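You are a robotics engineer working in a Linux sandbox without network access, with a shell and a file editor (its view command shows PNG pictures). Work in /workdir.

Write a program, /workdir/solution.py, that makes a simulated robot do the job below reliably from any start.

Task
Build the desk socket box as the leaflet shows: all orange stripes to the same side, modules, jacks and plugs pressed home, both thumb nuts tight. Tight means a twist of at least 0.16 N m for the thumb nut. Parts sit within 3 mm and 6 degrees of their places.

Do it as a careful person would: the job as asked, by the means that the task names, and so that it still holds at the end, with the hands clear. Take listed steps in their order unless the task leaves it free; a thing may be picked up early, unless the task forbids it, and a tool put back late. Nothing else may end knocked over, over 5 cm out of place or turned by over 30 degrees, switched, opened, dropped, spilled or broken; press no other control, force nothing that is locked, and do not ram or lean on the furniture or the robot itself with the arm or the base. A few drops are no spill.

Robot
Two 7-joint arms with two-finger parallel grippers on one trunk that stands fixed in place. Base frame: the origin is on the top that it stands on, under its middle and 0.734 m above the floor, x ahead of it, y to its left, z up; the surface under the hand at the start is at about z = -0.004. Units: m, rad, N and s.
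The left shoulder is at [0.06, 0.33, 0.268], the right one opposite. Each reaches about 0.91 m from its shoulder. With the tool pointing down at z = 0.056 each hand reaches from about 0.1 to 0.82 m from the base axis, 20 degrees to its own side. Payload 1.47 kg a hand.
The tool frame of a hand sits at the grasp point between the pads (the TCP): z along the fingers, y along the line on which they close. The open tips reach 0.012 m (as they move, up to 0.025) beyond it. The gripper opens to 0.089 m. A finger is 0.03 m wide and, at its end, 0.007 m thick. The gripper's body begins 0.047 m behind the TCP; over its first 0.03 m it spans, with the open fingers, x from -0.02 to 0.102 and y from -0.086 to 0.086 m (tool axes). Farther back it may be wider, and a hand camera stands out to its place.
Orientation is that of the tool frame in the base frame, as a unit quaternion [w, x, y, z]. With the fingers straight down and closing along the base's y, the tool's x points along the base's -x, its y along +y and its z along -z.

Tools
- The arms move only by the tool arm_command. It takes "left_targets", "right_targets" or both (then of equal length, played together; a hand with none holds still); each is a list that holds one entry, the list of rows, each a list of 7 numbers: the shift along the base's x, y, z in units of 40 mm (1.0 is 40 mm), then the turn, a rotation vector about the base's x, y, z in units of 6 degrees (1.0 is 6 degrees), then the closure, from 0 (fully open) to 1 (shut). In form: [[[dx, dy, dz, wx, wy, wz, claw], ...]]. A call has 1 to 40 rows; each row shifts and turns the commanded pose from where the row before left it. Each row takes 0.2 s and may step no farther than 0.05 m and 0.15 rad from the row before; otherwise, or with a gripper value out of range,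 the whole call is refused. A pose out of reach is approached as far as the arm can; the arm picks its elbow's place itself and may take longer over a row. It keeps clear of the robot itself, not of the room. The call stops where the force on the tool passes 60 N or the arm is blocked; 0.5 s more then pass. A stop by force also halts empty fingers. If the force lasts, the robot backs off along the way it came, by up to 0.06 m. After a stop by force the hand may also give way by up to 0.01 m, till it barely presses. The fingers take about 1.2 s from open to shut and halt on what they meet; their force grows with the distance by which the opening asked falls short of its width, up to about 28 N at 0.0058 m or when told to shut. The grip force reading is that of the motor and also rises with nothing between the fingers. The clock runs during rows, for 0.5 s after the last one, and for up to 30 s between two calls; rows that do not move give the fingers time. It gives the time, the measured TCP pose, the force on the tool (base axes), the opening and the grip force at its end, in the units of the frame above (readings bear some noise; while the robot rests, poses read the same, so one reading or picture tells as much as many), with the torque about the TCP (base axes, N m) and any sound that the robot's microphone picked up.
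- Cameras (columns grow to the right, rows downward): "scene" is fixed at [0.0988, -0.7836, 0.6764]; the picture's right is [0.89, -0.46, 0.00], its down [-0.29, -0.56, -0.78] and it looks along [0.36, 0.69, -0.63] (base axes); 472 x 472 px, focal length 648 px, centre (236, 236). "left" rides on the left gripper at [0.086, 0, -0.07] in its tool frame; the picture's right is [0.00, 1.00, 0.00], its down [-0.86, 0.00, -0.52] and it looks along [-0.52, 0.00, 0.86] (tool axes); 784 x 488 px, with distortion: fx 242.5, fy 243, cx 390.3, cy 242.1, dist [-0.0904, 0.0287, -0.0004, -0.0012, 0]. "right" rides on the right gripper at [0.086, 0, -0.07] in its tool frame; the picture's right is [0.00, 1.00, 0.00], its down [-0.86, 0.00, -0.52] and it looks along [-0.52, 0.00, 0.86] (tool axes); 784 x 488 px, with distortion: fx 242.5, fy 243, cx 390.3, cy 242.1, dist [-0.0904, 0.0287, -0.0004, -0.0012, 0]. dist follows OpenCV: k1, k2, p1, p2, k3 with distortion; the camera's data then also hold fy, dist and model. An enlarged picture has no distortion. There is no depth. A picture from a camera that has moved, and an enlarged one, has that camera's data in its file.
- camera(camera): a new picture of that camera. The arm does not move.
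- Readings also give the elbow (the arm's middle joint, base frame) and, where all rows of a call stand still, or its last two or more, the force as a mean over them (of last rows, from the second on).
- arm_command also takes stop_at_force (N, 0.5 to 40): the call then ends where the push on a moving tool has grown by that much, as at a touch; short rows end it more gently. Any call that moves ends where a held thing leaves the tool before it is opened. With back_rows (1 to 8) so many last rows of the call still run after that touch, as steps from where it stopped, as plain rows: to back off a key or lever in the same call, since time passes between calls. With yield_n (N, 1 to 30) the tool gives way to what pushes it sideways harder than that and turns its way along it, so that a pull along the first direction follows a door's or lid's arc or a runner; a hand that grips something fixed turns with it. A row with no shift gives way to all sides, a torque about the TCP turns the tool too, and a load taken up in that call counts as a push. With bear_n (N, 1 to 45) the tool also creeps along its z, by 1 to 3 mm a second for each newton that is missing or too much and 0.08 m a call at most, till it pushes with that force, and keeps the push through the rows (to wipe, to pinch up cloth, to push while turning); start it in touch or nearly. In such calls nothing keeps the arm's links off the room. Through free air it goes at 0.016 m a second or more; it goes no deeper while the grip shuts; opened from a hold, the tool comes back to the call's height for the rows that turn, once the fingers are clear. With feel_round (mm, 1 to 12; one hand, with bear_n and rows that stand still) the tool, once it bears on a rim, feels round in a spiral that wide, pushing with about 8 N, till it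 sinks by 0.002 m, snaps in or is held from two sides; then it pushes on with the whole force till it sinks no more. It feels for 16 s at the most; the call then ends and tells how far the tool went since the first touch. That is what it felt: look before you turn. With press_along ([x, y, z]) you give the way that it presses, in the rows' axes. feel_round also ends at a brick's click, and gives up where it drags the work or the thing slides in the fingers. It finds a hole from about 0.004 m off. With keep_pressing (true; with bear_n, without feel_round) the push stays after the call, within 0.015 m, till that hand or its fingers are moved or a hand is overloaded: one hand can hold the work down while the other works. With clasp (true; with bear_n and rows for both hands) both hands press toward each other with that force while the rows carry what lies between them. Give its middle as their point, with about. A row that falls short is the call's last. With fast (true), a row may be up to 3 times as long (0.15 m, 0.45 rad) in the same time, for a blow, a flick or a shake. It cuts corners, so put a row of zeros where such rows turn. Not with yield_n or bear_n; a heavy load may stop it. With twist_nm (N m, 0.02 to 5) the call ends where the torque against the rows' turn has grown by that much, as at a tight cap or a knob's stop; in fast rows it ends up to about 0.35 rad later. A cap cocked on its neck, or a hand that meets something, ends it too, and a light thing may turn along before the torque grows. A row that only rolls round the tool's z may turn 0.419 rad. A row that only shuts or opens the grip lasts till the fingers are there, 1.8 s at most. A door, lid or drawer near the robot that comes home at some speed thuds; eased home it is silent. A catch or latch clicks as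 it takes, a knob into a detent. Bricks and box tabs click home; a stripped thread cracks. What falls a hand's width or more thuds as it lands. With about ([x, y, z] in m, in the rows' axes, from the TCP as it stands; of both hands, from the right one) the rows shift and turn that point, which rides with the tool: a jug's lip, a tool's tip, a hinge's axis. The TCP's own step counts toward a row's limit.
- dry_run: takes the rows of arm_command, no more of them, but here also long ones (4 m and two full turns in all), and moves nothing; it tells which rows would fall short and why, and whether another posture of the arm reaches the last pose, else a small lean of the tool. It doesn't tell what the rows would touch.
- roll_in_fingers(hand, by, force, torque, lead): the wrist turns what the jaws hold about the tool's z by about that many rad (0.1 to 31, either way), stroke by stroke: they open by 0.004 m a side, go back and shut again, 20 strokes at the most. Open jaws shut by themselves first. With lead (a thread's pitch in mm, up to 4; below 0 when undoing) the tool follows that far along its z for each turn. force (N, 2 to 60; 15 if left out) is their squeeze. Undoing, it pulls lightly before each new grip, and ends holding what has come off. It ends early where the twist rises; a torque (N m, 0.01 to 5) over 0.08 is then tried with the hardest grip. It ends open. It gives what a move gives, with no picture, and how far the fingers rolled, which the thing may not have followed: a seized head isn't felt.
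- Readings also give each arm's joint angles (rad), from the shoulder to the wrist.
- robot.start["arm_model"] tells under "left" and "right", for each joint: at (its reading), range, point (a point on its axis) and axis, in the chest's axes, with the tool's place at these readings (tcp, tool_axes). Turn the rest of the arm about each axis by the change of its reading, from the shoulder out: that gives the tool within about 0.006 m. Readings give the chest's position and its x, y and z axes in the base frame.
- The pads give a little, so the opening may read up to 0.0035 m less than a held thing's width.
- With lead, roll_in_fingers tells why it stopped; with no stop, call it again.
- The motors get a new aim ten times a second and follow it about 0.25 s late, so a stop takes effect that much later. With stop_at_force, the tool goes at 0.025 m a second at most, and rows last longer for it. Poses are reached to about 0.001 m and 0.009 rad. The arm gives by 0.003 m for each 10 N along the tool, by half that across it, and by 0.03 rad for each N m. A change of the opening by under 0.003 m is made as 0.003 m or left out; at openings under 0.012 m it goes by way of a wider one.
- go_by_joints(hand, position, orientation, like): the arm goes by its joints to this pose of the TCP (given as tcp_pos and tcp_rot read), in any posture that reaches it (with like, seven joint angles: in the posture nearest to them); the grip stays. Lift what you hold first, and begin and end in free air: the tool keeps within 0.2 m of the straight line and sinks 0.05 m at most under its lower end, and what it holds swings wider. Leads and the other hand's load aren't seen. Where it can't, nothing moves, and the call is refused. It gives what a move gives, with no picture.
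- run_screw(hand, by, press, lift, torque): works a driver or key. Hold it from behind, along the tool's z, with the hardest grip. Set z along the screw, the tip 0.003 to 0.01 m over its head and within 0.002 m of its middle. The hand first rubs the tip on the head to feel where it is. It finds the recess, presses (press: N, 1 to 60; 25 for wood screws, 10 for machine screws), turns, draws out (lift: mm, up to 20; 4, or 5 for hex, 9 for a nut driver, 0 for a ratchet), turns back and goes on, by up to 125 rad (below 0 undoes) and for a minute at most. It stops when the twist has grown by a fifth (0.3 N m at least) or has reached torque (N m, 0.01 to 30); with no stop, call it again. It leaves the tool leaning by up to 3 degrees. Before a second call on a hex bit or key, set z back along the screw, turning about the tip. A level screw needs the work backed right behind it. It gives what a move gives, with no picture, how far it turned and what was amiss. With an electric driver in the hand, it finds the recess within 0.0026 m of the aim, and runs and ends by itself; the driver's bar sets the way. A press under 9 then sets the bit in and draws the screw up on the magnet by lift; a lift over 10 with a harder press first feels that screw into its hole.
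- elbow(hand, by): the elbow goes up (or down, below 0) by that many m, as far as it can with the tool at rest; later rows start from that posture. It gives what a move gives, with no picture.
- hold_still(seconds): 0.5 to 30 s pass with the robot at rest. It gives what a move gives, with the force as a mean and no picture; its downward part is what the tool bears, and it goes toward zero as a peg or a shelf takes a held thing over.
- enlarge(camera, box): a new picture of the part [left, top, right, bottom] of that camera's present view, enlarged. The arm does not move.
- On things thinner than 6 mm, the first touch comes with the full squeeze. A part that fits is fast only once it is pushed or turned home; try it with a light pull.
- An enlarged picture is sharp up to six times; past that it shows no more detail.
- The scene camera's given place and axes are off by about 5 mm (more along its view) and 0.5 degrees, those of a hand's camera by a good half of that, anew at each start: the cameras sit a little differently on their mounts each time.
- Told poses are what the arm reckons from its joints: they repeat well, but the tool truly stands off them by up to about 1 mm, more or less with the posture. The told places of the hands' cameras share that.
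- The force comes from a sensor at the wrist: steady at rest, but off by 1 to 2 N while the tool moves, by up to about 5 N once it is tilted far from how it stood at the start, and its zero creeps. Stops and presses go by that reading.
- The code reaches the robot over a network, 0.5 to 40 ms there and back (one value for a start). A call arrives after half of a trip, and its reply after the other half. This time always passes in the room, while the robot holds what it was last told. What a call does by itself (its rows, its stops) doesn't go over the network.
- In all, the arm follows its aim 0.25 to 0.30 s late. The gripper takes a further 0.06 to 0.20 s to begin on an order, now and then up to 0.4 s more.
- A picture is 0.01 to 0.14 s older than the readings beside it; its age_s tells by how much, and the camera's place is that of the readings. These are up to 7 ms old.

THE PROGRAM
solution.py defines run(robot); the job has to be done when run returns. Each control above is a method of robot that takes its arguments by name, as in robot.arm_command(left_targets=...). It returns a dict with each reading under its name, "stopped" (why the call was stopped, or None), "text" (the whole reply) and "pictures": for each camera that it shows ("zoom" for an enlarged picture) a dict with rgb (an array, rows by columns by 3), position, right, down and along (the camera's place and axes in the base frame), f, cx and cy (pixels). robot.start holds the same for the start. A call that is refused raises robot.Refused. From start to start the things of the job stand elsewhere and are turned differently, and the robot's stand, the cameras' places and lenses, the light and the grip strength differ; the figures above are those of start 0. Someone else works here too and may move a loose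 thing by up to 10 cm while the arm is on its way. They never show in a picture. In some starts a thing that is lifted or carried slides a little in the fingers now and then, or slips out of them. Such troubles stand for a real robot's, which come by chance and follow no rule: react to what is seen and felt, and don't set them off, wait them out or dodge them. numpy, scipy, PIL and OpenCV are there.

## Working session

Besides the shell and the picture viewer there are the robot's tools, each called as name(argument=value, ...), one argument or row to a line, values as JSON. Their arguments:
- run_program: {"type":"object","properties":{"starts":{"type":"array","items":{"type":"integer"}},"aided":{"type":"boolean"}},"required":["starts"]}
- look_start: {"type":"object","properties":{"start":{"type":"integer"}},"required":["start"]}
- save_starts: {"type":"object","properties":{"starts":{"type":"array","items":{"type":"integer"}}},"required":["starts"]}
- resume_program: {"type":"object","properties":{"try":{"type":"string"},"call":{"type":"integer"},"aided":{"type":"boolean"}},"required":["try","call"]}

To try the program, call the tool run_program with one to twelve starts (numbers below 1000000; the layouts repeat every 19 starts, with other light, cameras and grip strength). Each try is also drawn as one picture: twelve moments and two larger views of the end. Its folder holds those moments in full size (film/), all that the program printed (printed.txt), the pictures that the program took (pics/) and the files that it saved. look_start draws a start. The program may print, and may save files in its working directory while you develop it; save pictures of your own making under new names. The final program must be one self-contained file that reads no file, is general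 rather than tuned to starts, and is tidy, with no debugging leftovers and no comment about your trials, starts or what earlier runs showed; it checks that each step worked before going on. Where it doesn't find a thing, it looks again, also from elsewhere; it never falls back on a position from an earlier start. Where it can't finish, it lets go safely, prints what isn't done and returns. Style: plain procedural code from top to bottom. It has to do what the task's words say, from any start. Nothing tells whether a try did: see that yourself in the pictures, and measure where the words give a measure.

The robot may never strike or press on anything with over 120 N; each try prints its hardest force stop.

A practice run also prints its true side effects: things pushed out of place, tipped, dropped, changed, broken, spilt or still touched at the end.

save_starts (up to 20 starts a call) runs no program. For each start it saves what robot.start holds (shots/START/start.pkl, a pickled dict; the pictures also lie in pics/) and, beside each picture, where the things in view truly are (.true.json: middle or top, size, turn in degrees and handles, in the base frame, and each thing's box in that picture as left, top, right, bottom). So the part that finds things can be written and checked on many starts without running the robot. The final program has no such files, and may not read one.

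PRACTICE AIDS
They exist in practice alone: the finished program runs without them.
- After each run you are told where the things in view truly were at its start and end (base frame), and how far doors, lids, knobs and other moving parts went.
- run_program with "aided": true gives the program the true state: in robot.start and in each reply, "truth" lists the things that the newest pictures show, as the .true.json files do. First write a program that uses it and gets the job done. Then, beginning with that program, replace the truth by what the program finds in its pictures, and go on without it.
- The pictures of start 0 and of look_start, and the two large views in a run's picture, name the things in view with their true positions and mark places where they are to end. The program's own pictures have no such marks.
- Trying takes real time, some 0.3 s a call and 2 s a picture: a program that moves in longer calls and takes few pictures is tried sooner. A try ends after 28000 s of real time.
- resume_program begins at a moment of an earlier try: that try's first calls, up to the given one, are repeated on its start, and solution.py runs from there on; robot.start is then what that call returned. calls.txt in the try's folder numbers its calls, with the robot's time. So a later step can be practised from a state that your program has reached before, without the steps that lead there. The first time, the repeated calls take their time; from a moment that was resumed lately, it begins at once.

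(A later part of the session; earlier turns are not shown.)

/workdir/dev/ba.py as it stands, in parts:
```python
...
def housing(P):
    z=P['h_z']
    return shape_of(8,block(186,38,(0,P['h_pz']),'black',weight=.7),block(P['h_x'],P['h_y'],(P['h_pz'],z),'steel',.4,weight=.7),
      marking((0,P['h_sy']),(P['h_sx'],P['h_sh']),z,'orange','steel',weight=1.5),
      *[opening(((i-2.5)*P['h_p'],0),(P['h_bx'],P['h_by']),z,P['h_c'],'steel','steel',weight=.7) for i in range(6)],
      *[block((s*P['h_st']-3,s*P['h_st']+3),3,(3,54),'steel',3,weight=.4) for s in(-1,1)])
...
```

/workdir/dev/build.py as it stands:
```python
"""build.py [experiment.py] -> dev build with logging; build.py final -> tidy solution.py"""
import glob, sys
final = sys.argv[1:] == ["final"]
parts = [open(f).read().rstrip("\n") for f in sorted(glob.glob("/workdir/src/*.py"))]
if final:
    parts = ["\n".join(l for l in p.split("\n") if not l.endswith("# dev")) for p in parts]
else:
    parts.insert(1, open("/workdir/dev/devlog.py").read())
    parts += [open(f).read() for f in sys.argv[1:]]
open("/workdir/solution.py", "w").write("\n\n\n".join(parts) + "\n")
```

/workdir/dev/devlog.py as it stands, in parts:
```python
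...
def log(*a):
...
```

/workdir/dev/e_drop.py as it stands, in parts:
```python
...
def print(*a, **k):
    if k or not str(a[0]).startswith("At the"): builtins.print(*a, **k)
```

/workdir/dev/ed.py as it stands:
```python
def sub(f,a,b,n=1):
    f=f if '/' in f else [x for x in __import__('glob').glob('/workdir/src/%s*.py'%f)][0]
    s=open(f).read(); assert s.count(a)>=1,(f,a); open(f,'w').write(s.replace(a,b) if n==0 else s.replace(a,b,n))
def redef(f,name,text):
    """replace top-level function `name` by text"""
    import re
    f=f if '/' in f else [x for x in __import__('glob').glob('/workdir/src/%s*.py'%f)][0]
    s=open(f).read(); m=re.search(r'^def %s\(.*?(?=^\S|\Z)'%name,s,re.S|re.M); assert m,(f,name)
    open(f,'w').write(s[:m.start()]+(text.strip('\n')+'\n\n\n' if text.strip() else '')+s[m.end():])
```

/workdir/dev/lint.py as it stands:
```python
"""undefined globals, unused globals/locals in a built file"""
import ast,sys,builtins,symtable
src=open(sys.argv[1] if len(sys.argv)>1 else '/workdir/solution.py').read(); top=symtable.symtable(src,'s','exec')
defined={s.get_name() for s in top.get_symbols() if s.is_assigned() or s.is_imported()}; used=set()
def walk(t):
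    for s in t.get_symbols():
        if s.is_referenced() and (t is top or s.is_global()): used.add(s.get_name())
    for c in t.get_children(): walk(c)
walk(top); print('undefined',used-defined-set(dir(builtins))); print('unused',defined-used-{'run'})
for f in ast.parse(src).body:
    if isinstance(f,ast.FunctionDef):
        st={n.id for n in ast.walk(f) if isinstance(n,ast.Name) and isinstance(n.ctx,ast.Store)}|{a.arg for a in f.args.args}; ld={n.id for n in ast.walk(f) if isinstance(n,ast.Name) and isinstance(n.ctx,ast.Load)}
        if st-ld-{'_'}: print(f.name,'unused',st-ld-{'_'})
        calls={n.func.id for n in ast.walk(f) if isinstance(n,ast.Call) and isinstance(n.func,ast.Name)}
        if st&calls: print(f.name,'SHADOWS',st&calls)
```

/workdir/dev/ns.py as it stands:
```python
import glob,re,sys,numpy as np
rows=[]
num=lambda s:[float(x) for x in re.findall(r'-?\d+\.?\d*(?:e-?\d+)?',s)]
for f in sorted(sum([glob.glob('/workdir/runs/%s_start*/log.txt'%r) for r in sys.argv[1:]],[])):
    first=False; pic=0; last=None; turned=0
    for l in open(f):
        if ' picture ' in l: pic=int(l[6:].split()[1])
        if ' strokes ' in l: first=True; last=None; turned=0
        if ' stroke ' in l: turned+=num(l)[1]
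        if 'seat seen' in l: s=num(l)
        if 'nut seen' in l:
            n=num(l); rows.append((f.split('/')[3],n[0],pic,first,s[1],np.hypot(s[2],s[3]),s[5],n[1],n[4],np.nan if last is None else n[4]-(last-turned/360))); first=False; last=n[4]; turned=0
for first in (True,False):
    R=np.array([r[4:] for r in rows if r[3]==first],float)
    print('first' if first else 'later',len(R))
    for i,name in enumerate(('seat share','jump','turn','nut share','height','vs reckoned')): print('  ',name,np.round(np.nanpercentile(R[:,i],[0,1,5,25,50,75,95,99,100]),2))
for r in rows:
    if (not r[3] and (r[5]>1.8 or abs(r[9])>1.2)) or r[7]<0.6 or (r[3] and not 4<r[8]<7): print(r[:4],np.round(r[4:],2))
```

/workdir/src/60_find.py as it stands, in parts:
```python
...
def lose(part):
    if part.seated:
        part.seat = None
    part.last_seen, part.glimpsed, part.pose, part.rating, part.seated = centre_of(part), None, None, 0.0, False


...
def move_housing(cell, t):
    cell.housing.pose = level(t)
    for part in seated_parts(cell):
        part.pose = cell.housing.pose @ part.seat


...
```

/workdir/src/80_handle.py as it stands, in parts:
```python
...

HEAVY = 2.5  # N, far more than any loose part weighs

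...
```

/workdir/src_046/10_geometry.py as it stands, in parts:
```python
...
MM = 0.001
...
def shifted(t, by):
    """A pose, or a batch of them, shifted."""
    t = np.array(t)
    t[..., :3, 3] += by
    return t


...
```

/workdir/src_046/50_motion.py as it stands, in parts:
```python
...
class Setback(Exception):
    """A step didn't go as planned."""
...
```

```bash
cd /workdir; cp -r src src_050; for d in runs/050_start*; do echo -n "${d##*start}: "; awk '/ wrench /{if($4>m)m=$4} / tightened /{printf "%s %.2f  ",$3,m; m=0}' $d/log.txt; grep -o "so far: [0-9]* N" $d/log.txt | tail -1; done; grep -h " weight " runs/050*/log.txt | awk '{print $NF}' | sort -n | awk '{a[NR]=$1} END {print "weights",NR,a[1],a[int(NR/2)],a[NR-5],a[NR-2],a[NR-1],a[NR]}'; grep -h " closest " runs/050*/log.txt | awk '{print $NF}' | sort -n | awk '{a[NR]=$1} END {print "bottom",NR,a[1],a[2],a[3],a[6],a[int(NR/2)]}'; python3 dev/ns.py 050 2>/dev/null | tail -8; dev/E 050 0 12
```

```text
132: True 0.33  True 0.27  136: True 0.31  True 0.30  143: True 0.31  True 0.33  144: True 0.33  True 0.28  145: True 0.34  True 0.33  146: True 0.26  True 0.32  147: True 0.33  True 0.32  148: True 0.27  True 0.28  149: True 0.31  True 0.29  150: True 0.32  True 0.32  151: True 0.28  True 0.30  152: True 0.27  True 0.30  weights 317 -0.7 0.3 1.2 1.3 1.8 2.0
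bottom 327 -2.0255 -1.8342 -1.6648 -1.513 -0.1702
   seat share [0.51 0.52 0.54 0.64 0.74 0.81 0.86 0.86 0.88]
   jump [0.1  0.1  0.16 0.29 0.53 0.75 1.59 1.85 1.89]
   turn [-0.6  -0.31 -0.23 -0.09 -0.01  0.06  0.19  0.25  0.78]
   nut share [0.61 0.64 0.68 0.76 0.82 0.87 0.9  0.93 0.93]
   height [-0.81 -0.55 -0.04  0.62  1.93  3.71  4.82  5.01  5.08]
   vs reckoned [-0.63 -0.37 -0.16 -0.04  0.01  0.05  0.13  0.36  0.52]
('050_start145', 1282.5, 126, False) [0.65 1.88 0.05 0.78 0.74 0.16]
('050_start149', 1362.4, 145, False) [ 0.62  1.89 -0.33  0.72  0.06  0.08]
```

View /workdir/v/a.png

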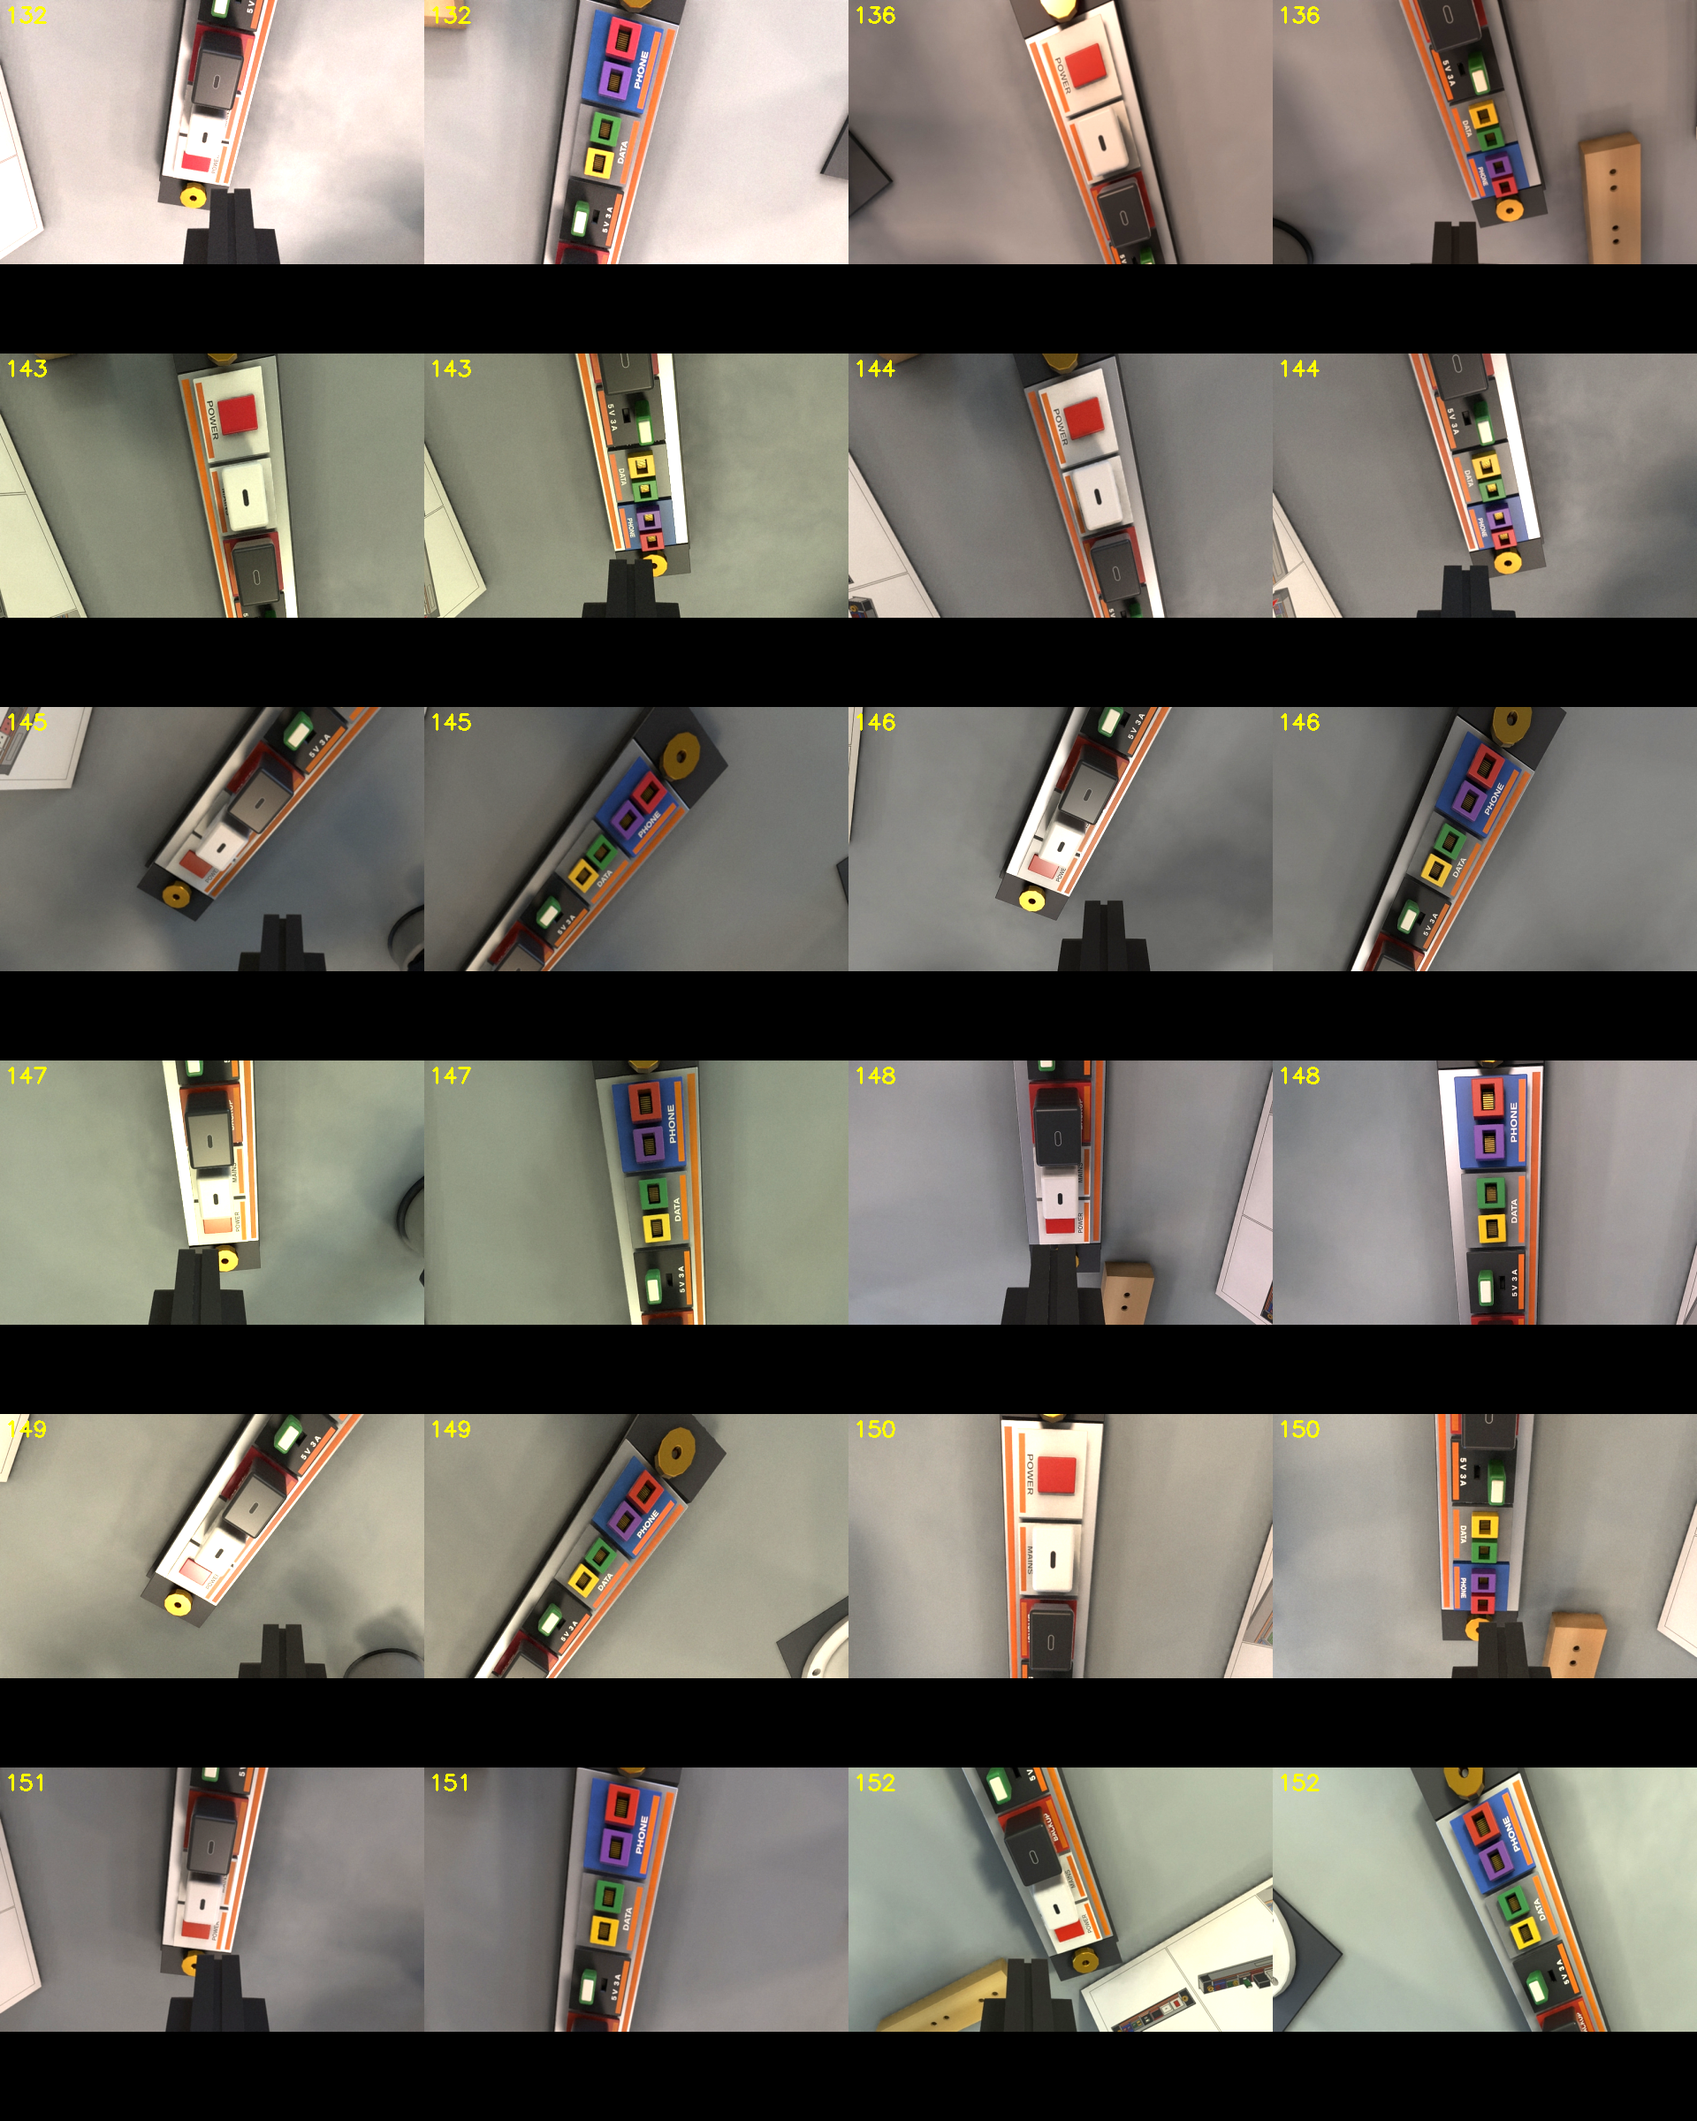

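```bash
cd /workdir; grep -h "nut pull" runs/050*/log.txt runs/046*/log.txt | awk '{print $4}' | sort -n | tr '\n' ' '; echo; python3 - <<'EOF'
exec(open('/workdir/dev/ed.py').read())
sub('80','HEAVY = 2.5 ','HEAVY = 3 ')
EOF
cp dev/e_run.py dev/e_nut.py; cat >> dev/e_nut.py <<'EOF'
real_nut_height, real_look_at_seat, real_is_in_seat, N = nut_height, look_at_seat, is_in_seat, dict(looks=0, shove=False, deny=0)
def look_at_seat(cell, arm, seat, *ignore):
    view = real_look_at_seat(cell, arm, seat, *ignore)
    if N["shove"]:
        N["shove"] = False; a = cell.dice.uniform(0, 6.3); log("SHOVED", np.cos(a), np.sin(a))
        move_housing(cell, shifted(cell.housing.pose, np.array([np.cos(a), np.sin(a), 0]) * 2.5 * MM))
    return view
def nut_height(cell, arm, nut, seat):
    N["looks"] += 1
    N["shove"] = N["looks"] in (2, 6, 8, 13)
    if N["looks"] in (3, 11):
        N["deny"] = 2 * (N["looks"] == 11); lose(nut); raise Setback("FORCED loss")
    return real_nut_height(cell, arm, nut, seat)
def is_in_seat(cell, part, seat):
    if N["deny"]:
        N["deny"] -= 1; return False
    return real_is_in_seat(cell, part, seat)
EOF
python3 dev/build.py dev/e_nut.py; python3 dev/lint.py
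for s in 127 128; do echo "== $s"; grep -E "SETBACK|perched" runs/047_start$s/log.txt | tail -13 | cut -c1-130; done
```

```text
-0.3 -0.2 0.0 0.1 0.1 0.3 0.4 3.6 4.7 5.2 5.6 5.6 5.7 5.8 5.9 5.9 6.0 6.0 6.1 6.2 6.3 6.5 6.6 6.6 6.6 6.8 6.9 6.9 7.0 7.1 7.1 7.2 7.2 7.5 7.5 7.8 7.9 8.0 8.0 8.2 8.2 8.2 8.3 8.3 8.5 8.6 8.6 8.8 8.8 8.9 9.3 9.5 9.6 9.8 10.0 
undefined set()
unused {'on_stud', 'jack_shape'}
== 127
 268.8 SETBACK DROPPED red socket module 
 475.9   perched red socket module 0.8069 [-20.876  -0.477  50.825] [-0.506 -0.006  0.863]
 607.5 SETBACK DROPPED data module 
 642.2 SETBACK the end cap needs another grasp 
 694.2 SETBACK found no way to carry the data module 
 781.8 SETBACK the adaptor needs another grasp 
 819.6 SETBACK the data module isn't where it was 
 953.9 SETBACK the left arm didn't arrive: stopped in row 13 (left hand): the force on the tool changed by as much as was asked; t
1106.5 SETBACK the data module isn't what it seemed 
1167.2 SETBACK found no way to carry the data module 
1240.7 SETBACK the data module isn't what it seemed 
1271.7 SETBACK the housing isn't where it seemed to be 
== 128
 243.9 SETBACK DROPPED switch module 
 304.4 SETBACK the switch module isn't where it was 
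 408.4 SETBACK the switch module isn't where it was 
 723.8 SETBACK the data module isn't where it was 
 863.3 SETBACK found no way to carry the switch module 
 899.9 SETBACK the switch module isn't what it seemed 
 981.0 SETBACK the switch module isn't what it seemed 
1201.4   perched switch module 0.7544 [-123.27    -0.512   53.833] [-0.701 -0.702  0.125]
1243.0 SETBACK found no way to carry the switch module 
1266.7 SETBACK found no way to carry the switch module 
1305.3 SETBACK found no way to carry the switch module 
1327.1 SETBACK found no way to carry the switch module 
```

run_program(
  starts=[136,149],
  aided=true,
)

```text
start 136: the program ran to its end; ended at 1965 s after 1165 calls; force stops 0; side effects: none; picture: runs/051_start136/film.png
truly, at the start (base frame, m): socket housing middle [0.325, 0.111, 0.021], turned -103.0 degrees; end cap middle [0.09, -0.016, 0.014], turned -25.0 degrees; end cap middle [0.288, -0.308, 0.014], turned -79.0 degrees; switch module middle [0.357, 0.688, 0.012], turned 175.0 degrees; socket module middle [0.453, 0.357, 0.01], turned 134.0 degrees; charging module middle [0.433, 0.138, 0.01], turned 126.0 degrees; data module middle [0.29, 0.613, 0.01], turned -120.0 degrees; phone module middle [0.227, 0.248, 0.01], turned 132.0 degrees; network jack middle [0.401, 0.431, 0.002], turned -14.0 degrees; network jack middle [0.29, 0.465, 0.002], turned -28.0 degrees; network jack middle [0.428, -0.18, 0.002], turned -179.0 degrees; network jack middle [0.483, 0.202, 0.002], turned 155.0 degrees; tablet charger middle [0.214, -0.254, 0.007], turned -3.0 degrees; power adaptor middle [0.133, -0.168, 0.009], turned -155.0 degrees; stick light middle [0.347, -0.208, 0.033], turned -106.0 degrees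; thumb nut middle [0.291, -0.151, 0.001], turned 157.0 degrees
truly, at the end (base frame, m): socket housing middle [0.327, 0.122, 0.021], turned -104.0 degrees; end cap middle [0.286, -0.04, 0.02], turned -104.0 degrees; end cap middle [0.367, 0.284, 0.02], turned 76.0 degrees; switch module middle [0.356, 0.238, 0.034], turned -104.0 degrees; socket module middle [0.344, 0.191, 0.032], turned -104.0 degrees; socket module middle [0.333, 0.145, 0.032], turned -104.0 degrees; charging module middle [0.321, 0.098, 0.032], turned -104.0 degrees; data module middle [0.31, 0.052, 0.032], turned -104.0 degrees; phone module middle [0.298, 0.005, 0.032], turned -104.0 degrees; network jack middle [0.314, 0.061, 0.045], turned -104.0 degrees; network jack middle [0.309, 0.041, 0.045], turned -104.0 degrees; network jack middle [0.302, 0.015, 0.045], turned 76.0 degrees; network jack middle [0.297, -0.006, 0.045], turned 76.0 degrees; tablet charger middle [0.346, 0.191, 0.06], turned -104.0 degrees; power adaptor middle [0.335, 0.144, 0.064], turned -104.0 degrees; stick light middle [0.329, 0.096, 0.062], turned 76.0 degrees
At the end cap: the end cap isn't what it seemed
At the end cap: the end cap needs another grasp
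At the thumb nut: FORCED loss
At the thumb nut: the other thumb nut is nearer
At the thumb nut: FORCED loss
At the thumb nut: the thumb nut hangs on to something
The socket box is built.

start 149: the program ran to its end; ended at 2045 s after 1165 calls; force stops 0; side effects: none; picture: runs/051_start149/film.png
truly, at the start (base frame, m): socket housing middle [0.315, -0.078, 0.026], turned -75.0 degrees; end cap middle [0.399, -0.468, 0.019], turned -53.0 degrees; end cap middle [0.368, -0.372, 0.019], turned -30.0 degrees; switch module middle [0.391, 0.407, 0.017], turned -44.0 degrees; socket module middle [0.484, 0.208, 0.015], turned 82.0 degrees; socket module middle [0.105, -0.073, 0.015], turned -143.0 degrees; charging module middle [0.394, 0.075, 0.015], turned -64.0 degrees; data module middle [0.159, 0.138, 0.015], turned 69.0 degrees; phone module middle [0.176, -0.017, 0.015], turned -16.0 degrees; network jack middle [0.14, -0.254, 0.007], turned -47.0 degrees; network jack middle [0.237, 0.241, 0.007], turned 162.0 degrees; network jack middle [0.422, -0.151, 0.007], turned 165.0 degrees; network jack middle [0.349, 0.245, 0.007], turned -24.0 degrees; tablet charger middle [0.175, -0.139, 0.012], turned 102.0 degrees; power adaptor middle [0.304, -0.555, 0.014], turned 71.0 degrees; stick light middle [0.493, -0.405, 0.038], turned -77.0 degrees
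truly, at the end (base frame, m): socket housing middle [0.314, -0.077, 0.026], turned -76.0 degrees; end cap middle [0.273, 0.084, 0.025], turned 103.0 degrees; end cap middle [0.355, -0.238, 0.025], turned -76.0 degrees; switch module middle [0.284, 0.039, 0.039], turned -76.0 degrees; socket module middle [0.296, -0.008, 0.037], turned -76.0 degrees; socket module middle [0.308, -0.054, 0.037], turned -76.0 degrees; charging module middle [0.32, -0.101, 0.037], turned -76.0 degrees; data module middle [0.332, -0.147, 0.037], turned -76.0 degrees; phone module middle [0.344, -0.194, 0.037], turned -76.0 degrees; network jack middle [0.331, -0.137, 0.05], turned 104.0 degrees; network jack middle [0.336, -0.157, 0.05], turned 104.0 degrees; network jack middle [0.343, -0.183, 0.05], turned -75.0 degrees; network jack middle [0.348, -0.203, 0.05], turned 104.0 degrees; tablet charger middle [0.298, -0.007, 0.065], turned 104.0 degrees; power adaptor middle [0.31, -0.054, 0.069], turned -76.0 degrees; stick light middle [0.328, -0.098, 0.067], turned 104.0 degrees
At the green jack: the green jack slipped out of the fingers
At the green jack: found no way to carry the green jack
At the green jack: found no way to press the green jack
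At the green jack: found no clear way for the left arm
At the end cap: the end cap needs another grasp
At the thumb nut: FORCED loss
At the thumb nut: the other thumb nut is nearer
At the thumb nut: FORCED loss
At the thumb nut: the thumb nut hangs on to something
The socket box is built.
```

```bash
cd /workdir; for s in 136 149; do grep -E "SHOVED|nut seen|perched|tightened|FORCED|hangs" runs/051_start$s/log.txt | sed 's/\[ */[/; s/ *\]/]/' | awk '{if($2=="nut") printf "%.2f/%s ",$4,$7; else if($2=="perched") printf "perched(%.2f) ",$5; else if($2=="SETBACK") printf "\n  !"; else printf "%s ",$2}'; echo; done; cat src/87_room.py | sed -n 1,126p | grep -v "# dev" | sed -n 52,126p; dev/T 047_start128 1201 1500 140 | grep -v "^[0-9.]* housing\|FOUND\|=====" | head -14
```

```text
0.92/5.901] SHOVED 0.33/6.543] 0.87/5.171] 
  !perched(0.88) 0.93/3.292] 0.90/1.853] SHOVED 0.44/2.653] 0.87/1.187] 0.88/0.147] tightened SHOVED 0.55/8.521] 0.79/6.768] 0.73/4.95] 0.82/3.94] 
  !perched(0.82) 
  !perched(0.77) 0.79/2.863] SHOVED 0.21/2.984] 0.80/2.479] 0.78/0.868] 0.81/-0.108] tightened 
0.83/6.094] SHOVED 0.38/2.067] 0.83/5.311] 
  !perched(0.76) 0.91/3.134] 0.91/1.751] SHOVED 0.50/-2.018] 0.91/1.172] 0.80/-0.147] tightened SHOVED 0.24/5.436] 0.96/6.797] 0.74/4.585] 0.71/3.729] 
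  !perched(0.79) 
  !perched(0.82) 0.71/2.675] SHOVED 0.32/0.492] 0.83/3.253] 0.71/0.84] 0.69/0.031] tightened 
    else:
        drag_out(cell, part)


def clear_seat(cell, part, seat):
    """Moves aside what reaches into the room that a part is to take."""
    room = [(cell.housing.pose @ seat, box, 0) for box in part.shape["boxes"]]
    for other in loose_parts(cell):
        if other is not part and other.pose is not None and load_gaps(other.pose[None], other.shape, np.eye(4), room)[0] < 4 * MM:
            move_aside(cell, other)


def cramped(cell, poses):
    """By how much the housing, at each of some poses, is too near the robot for an upright hand to work at ease."""
    spine = spread_over(poses, np.linspace(-STUD, STUD, 7)[:, None] * X * MM)
    posts = [(arm.shoulder, 0.26) for arm in cell.arms] + [(np.zeros(3), 0.16)]
    return np.max([radius - np.linalg.norm((spine - post)[..., :2], axis=2).min(1) for post, radius in posts], 0)


def plan_slide(cell):
    """The shortest slide that takes the housing into the open: the poses on its way, and the parts that lie in it."""
    start = cell.housing.pose
    steps = np.array([(x, y, 0, 0, 0, yaw) for x, y, _ in grid((-0.17, -0.17, 0), (0.17, 0.17, 0), 0.02) for yaw in np.arange(-24, 25, 6) * DEG])
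    ways = np.array([[nudged(start, step * share, start[:3, 3]) for share in np.linspace(0, 1, 6)] for step in steps])
    ends = spread_over(ways[:, -1], np.array([-0.186 * X, 0.186 * X]))[..., :2]
    good = (cramped(cell, ways[:, -1]) < -5 * MM) & ((ends > (0.05, -0.5)) & (ends < (0.52, 0.4))).all((1, 2))
    steps, ways = steps[good], ways[good]
    balls = np.array([(x, 0, 10, 40) for x in np.linspace(-150, 150, 11)] + [(x, y, 5, 12) for x in (-176, 176) for y in (-28, 28)]) * MM

    def meets(boxes):
        gap = gaps(ways.reshape(-1, 4, 4), balls[:, :3], balls[:, 3], boxes).reshape(len(ways), -1)
        return gap[:, 1:].min(1) < np.minimum(gap[:, 0], 8 * MM)

    movable = movable_parts(cell)
    blocked = np.array([meets([(part.pose, box, 0) for box in part.shape["boxes"]]) for part in movable]).reshape(len(movable), len(ways))
    costs = np.linalg.norm(steps * (1, 1, 0, 0, 0, 0.15), axis=1) + 0.05 * blocked.sum(0)
    costs[meets(solids(cell, cell.housing, *cell.parts))] = np.inf
    if not np.isfinite(costs).any():
        raise Setback("found no better place for the housing")
    best = np.argmin(costs)
    return ways[best], [part for part, hit in zip(movable, blocked[:, best]) if hit]


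def slide_housing(cell):
    """Takes the housing by its sides and, bearing its weight, slides it clear of the robot's feet."""
    housing, width = cell.housing, 0.066
    poses, in_the_way = plan_slide(cell)
    cell.reserved = [(t, housing.shape["boxes"][0], 0.015) for t in poses]
    for part in in_the_way:
        move_aside(cell, part)
    cell.reserved = []
    found = [pose(turn(Z * yaw) @ DOWN @ turn(Y * lean * DEG), (x * MM, 0, 0.03)) @ pose(place=-Z * tip_of(width))
             for yaw in (0, np.pi) for lean in (-30, -15, 0, 15) for x in range(-96, 97, 24)]
    grasps = Record(poses=np.array(found), widths=np.full(len(found), width), groups=np.arange(len(found)))
    costs = hold_costs(cell, housing, poses, grasps).max(0) + 15 * np.abs(grasps.poses[:, 0, 3])
    costs[:, hand_gaps(grasps.poses, width, [(part.seat, box, 0) for part in seated_parts(cell) for box in part.shape["boxes"]]) < 3 * MM] = np.inf
    side, best = np.unravel_index(np.argmin(costs), costs.shape)
    if np.isinf(costs[side, best]):
        clear_round(cell, centre_of(housing))
        raise Setback("found no hold on the housing")
    arm, tools = cell.arms[side], poses @ grasps.poses[best]
    reach(cell, arm, shifted(tools[0], Z * 0.05), width + SPARE)
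    housing.rating = SURE
    look_at_seat(cell, arm, grasps.poses[best])
    if off_by(housing.pose, poses[0]) > 5 * MM:
        raise Setback("the housing isn't where it was")
    arrived(arm, descend(cell, arm, tools[0], 6), tools[0])
    set_opening(cell, arm, 0)
    glide(cell, arm, *shifted(tools, Z * 4 * MM), tools[-1], stride=4 * MM, stop_at_force=25)
    move_housing(cell, arm.tool @ inverse(grasps.poses[best]))
    set_opening(cell, arm, width + SPARE)
    rise(cell, arm, 0.05)
1201.4 perched switch module 0.75 [-123.27 -0.51 53.83] [-0.70 -0.70 0.12] {p125}
1201.4 plan switch module inf direct inf here inf there 0.22
1233.0 inspect switch module -> switch module 0.71 0.71 0.71 [-0.21 -0.84 2.50] [0.30 -0.04 -0.17] {p126,127}
1243.0 inspect switch module -> switch module 0.68 0.68 0.68 [0.19 0.01 -0.25] [0.14 -0.15 -0.04] {p128,129}
1243.0 SETBACK found no way to carry the switch module
1266.7 plan switch module inf direct inf here inf there 0.22
1266.7 SETBACK found no way to carry the switch module
1287.8 plan switch module inf direct inf here inf there 0.22
1292.0 inspect switch module -> switch module 0.72 0.72 0.72 [0.57 -0.20 1.73] [0.44 -0.28 -0.02] {p134,135}
1305.3 inspect switch module -> switch module 0.74 0.74 0.74 [-0.04 -0.35 -0.54] [-0.17 -0.07 0.01] {p136,137}
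1305.3 SETBACK found no way to carry the switch module
1327.1 plan switch module inf direct inf here inf there 0.22
1327.1 SETBACK found no way to carry the switch module
1337.4 END cpu 635 {p140,141}
```

```bash
cd /workdir && diff -rq src src_050; python3 dev/build.py final; python3 dev/lint.py; grep -nE "truth|# dev|open\(|imwrite|DROP|FORCED" solution.py; wc -l solution.py; python3 -c "import ast;ast.parse(open('/workdir/solution.py').read());print('ok')"; md5sum solution.py
```

```text
Files src/80_handle.py and src_050/80_handle.py differ
undefined set()
unused {'on_stud', 'jack_shape'}
2432 solution.py
ok
4f0f47eb7eb9c13a185698b18e2bd3a9  solution.py
```

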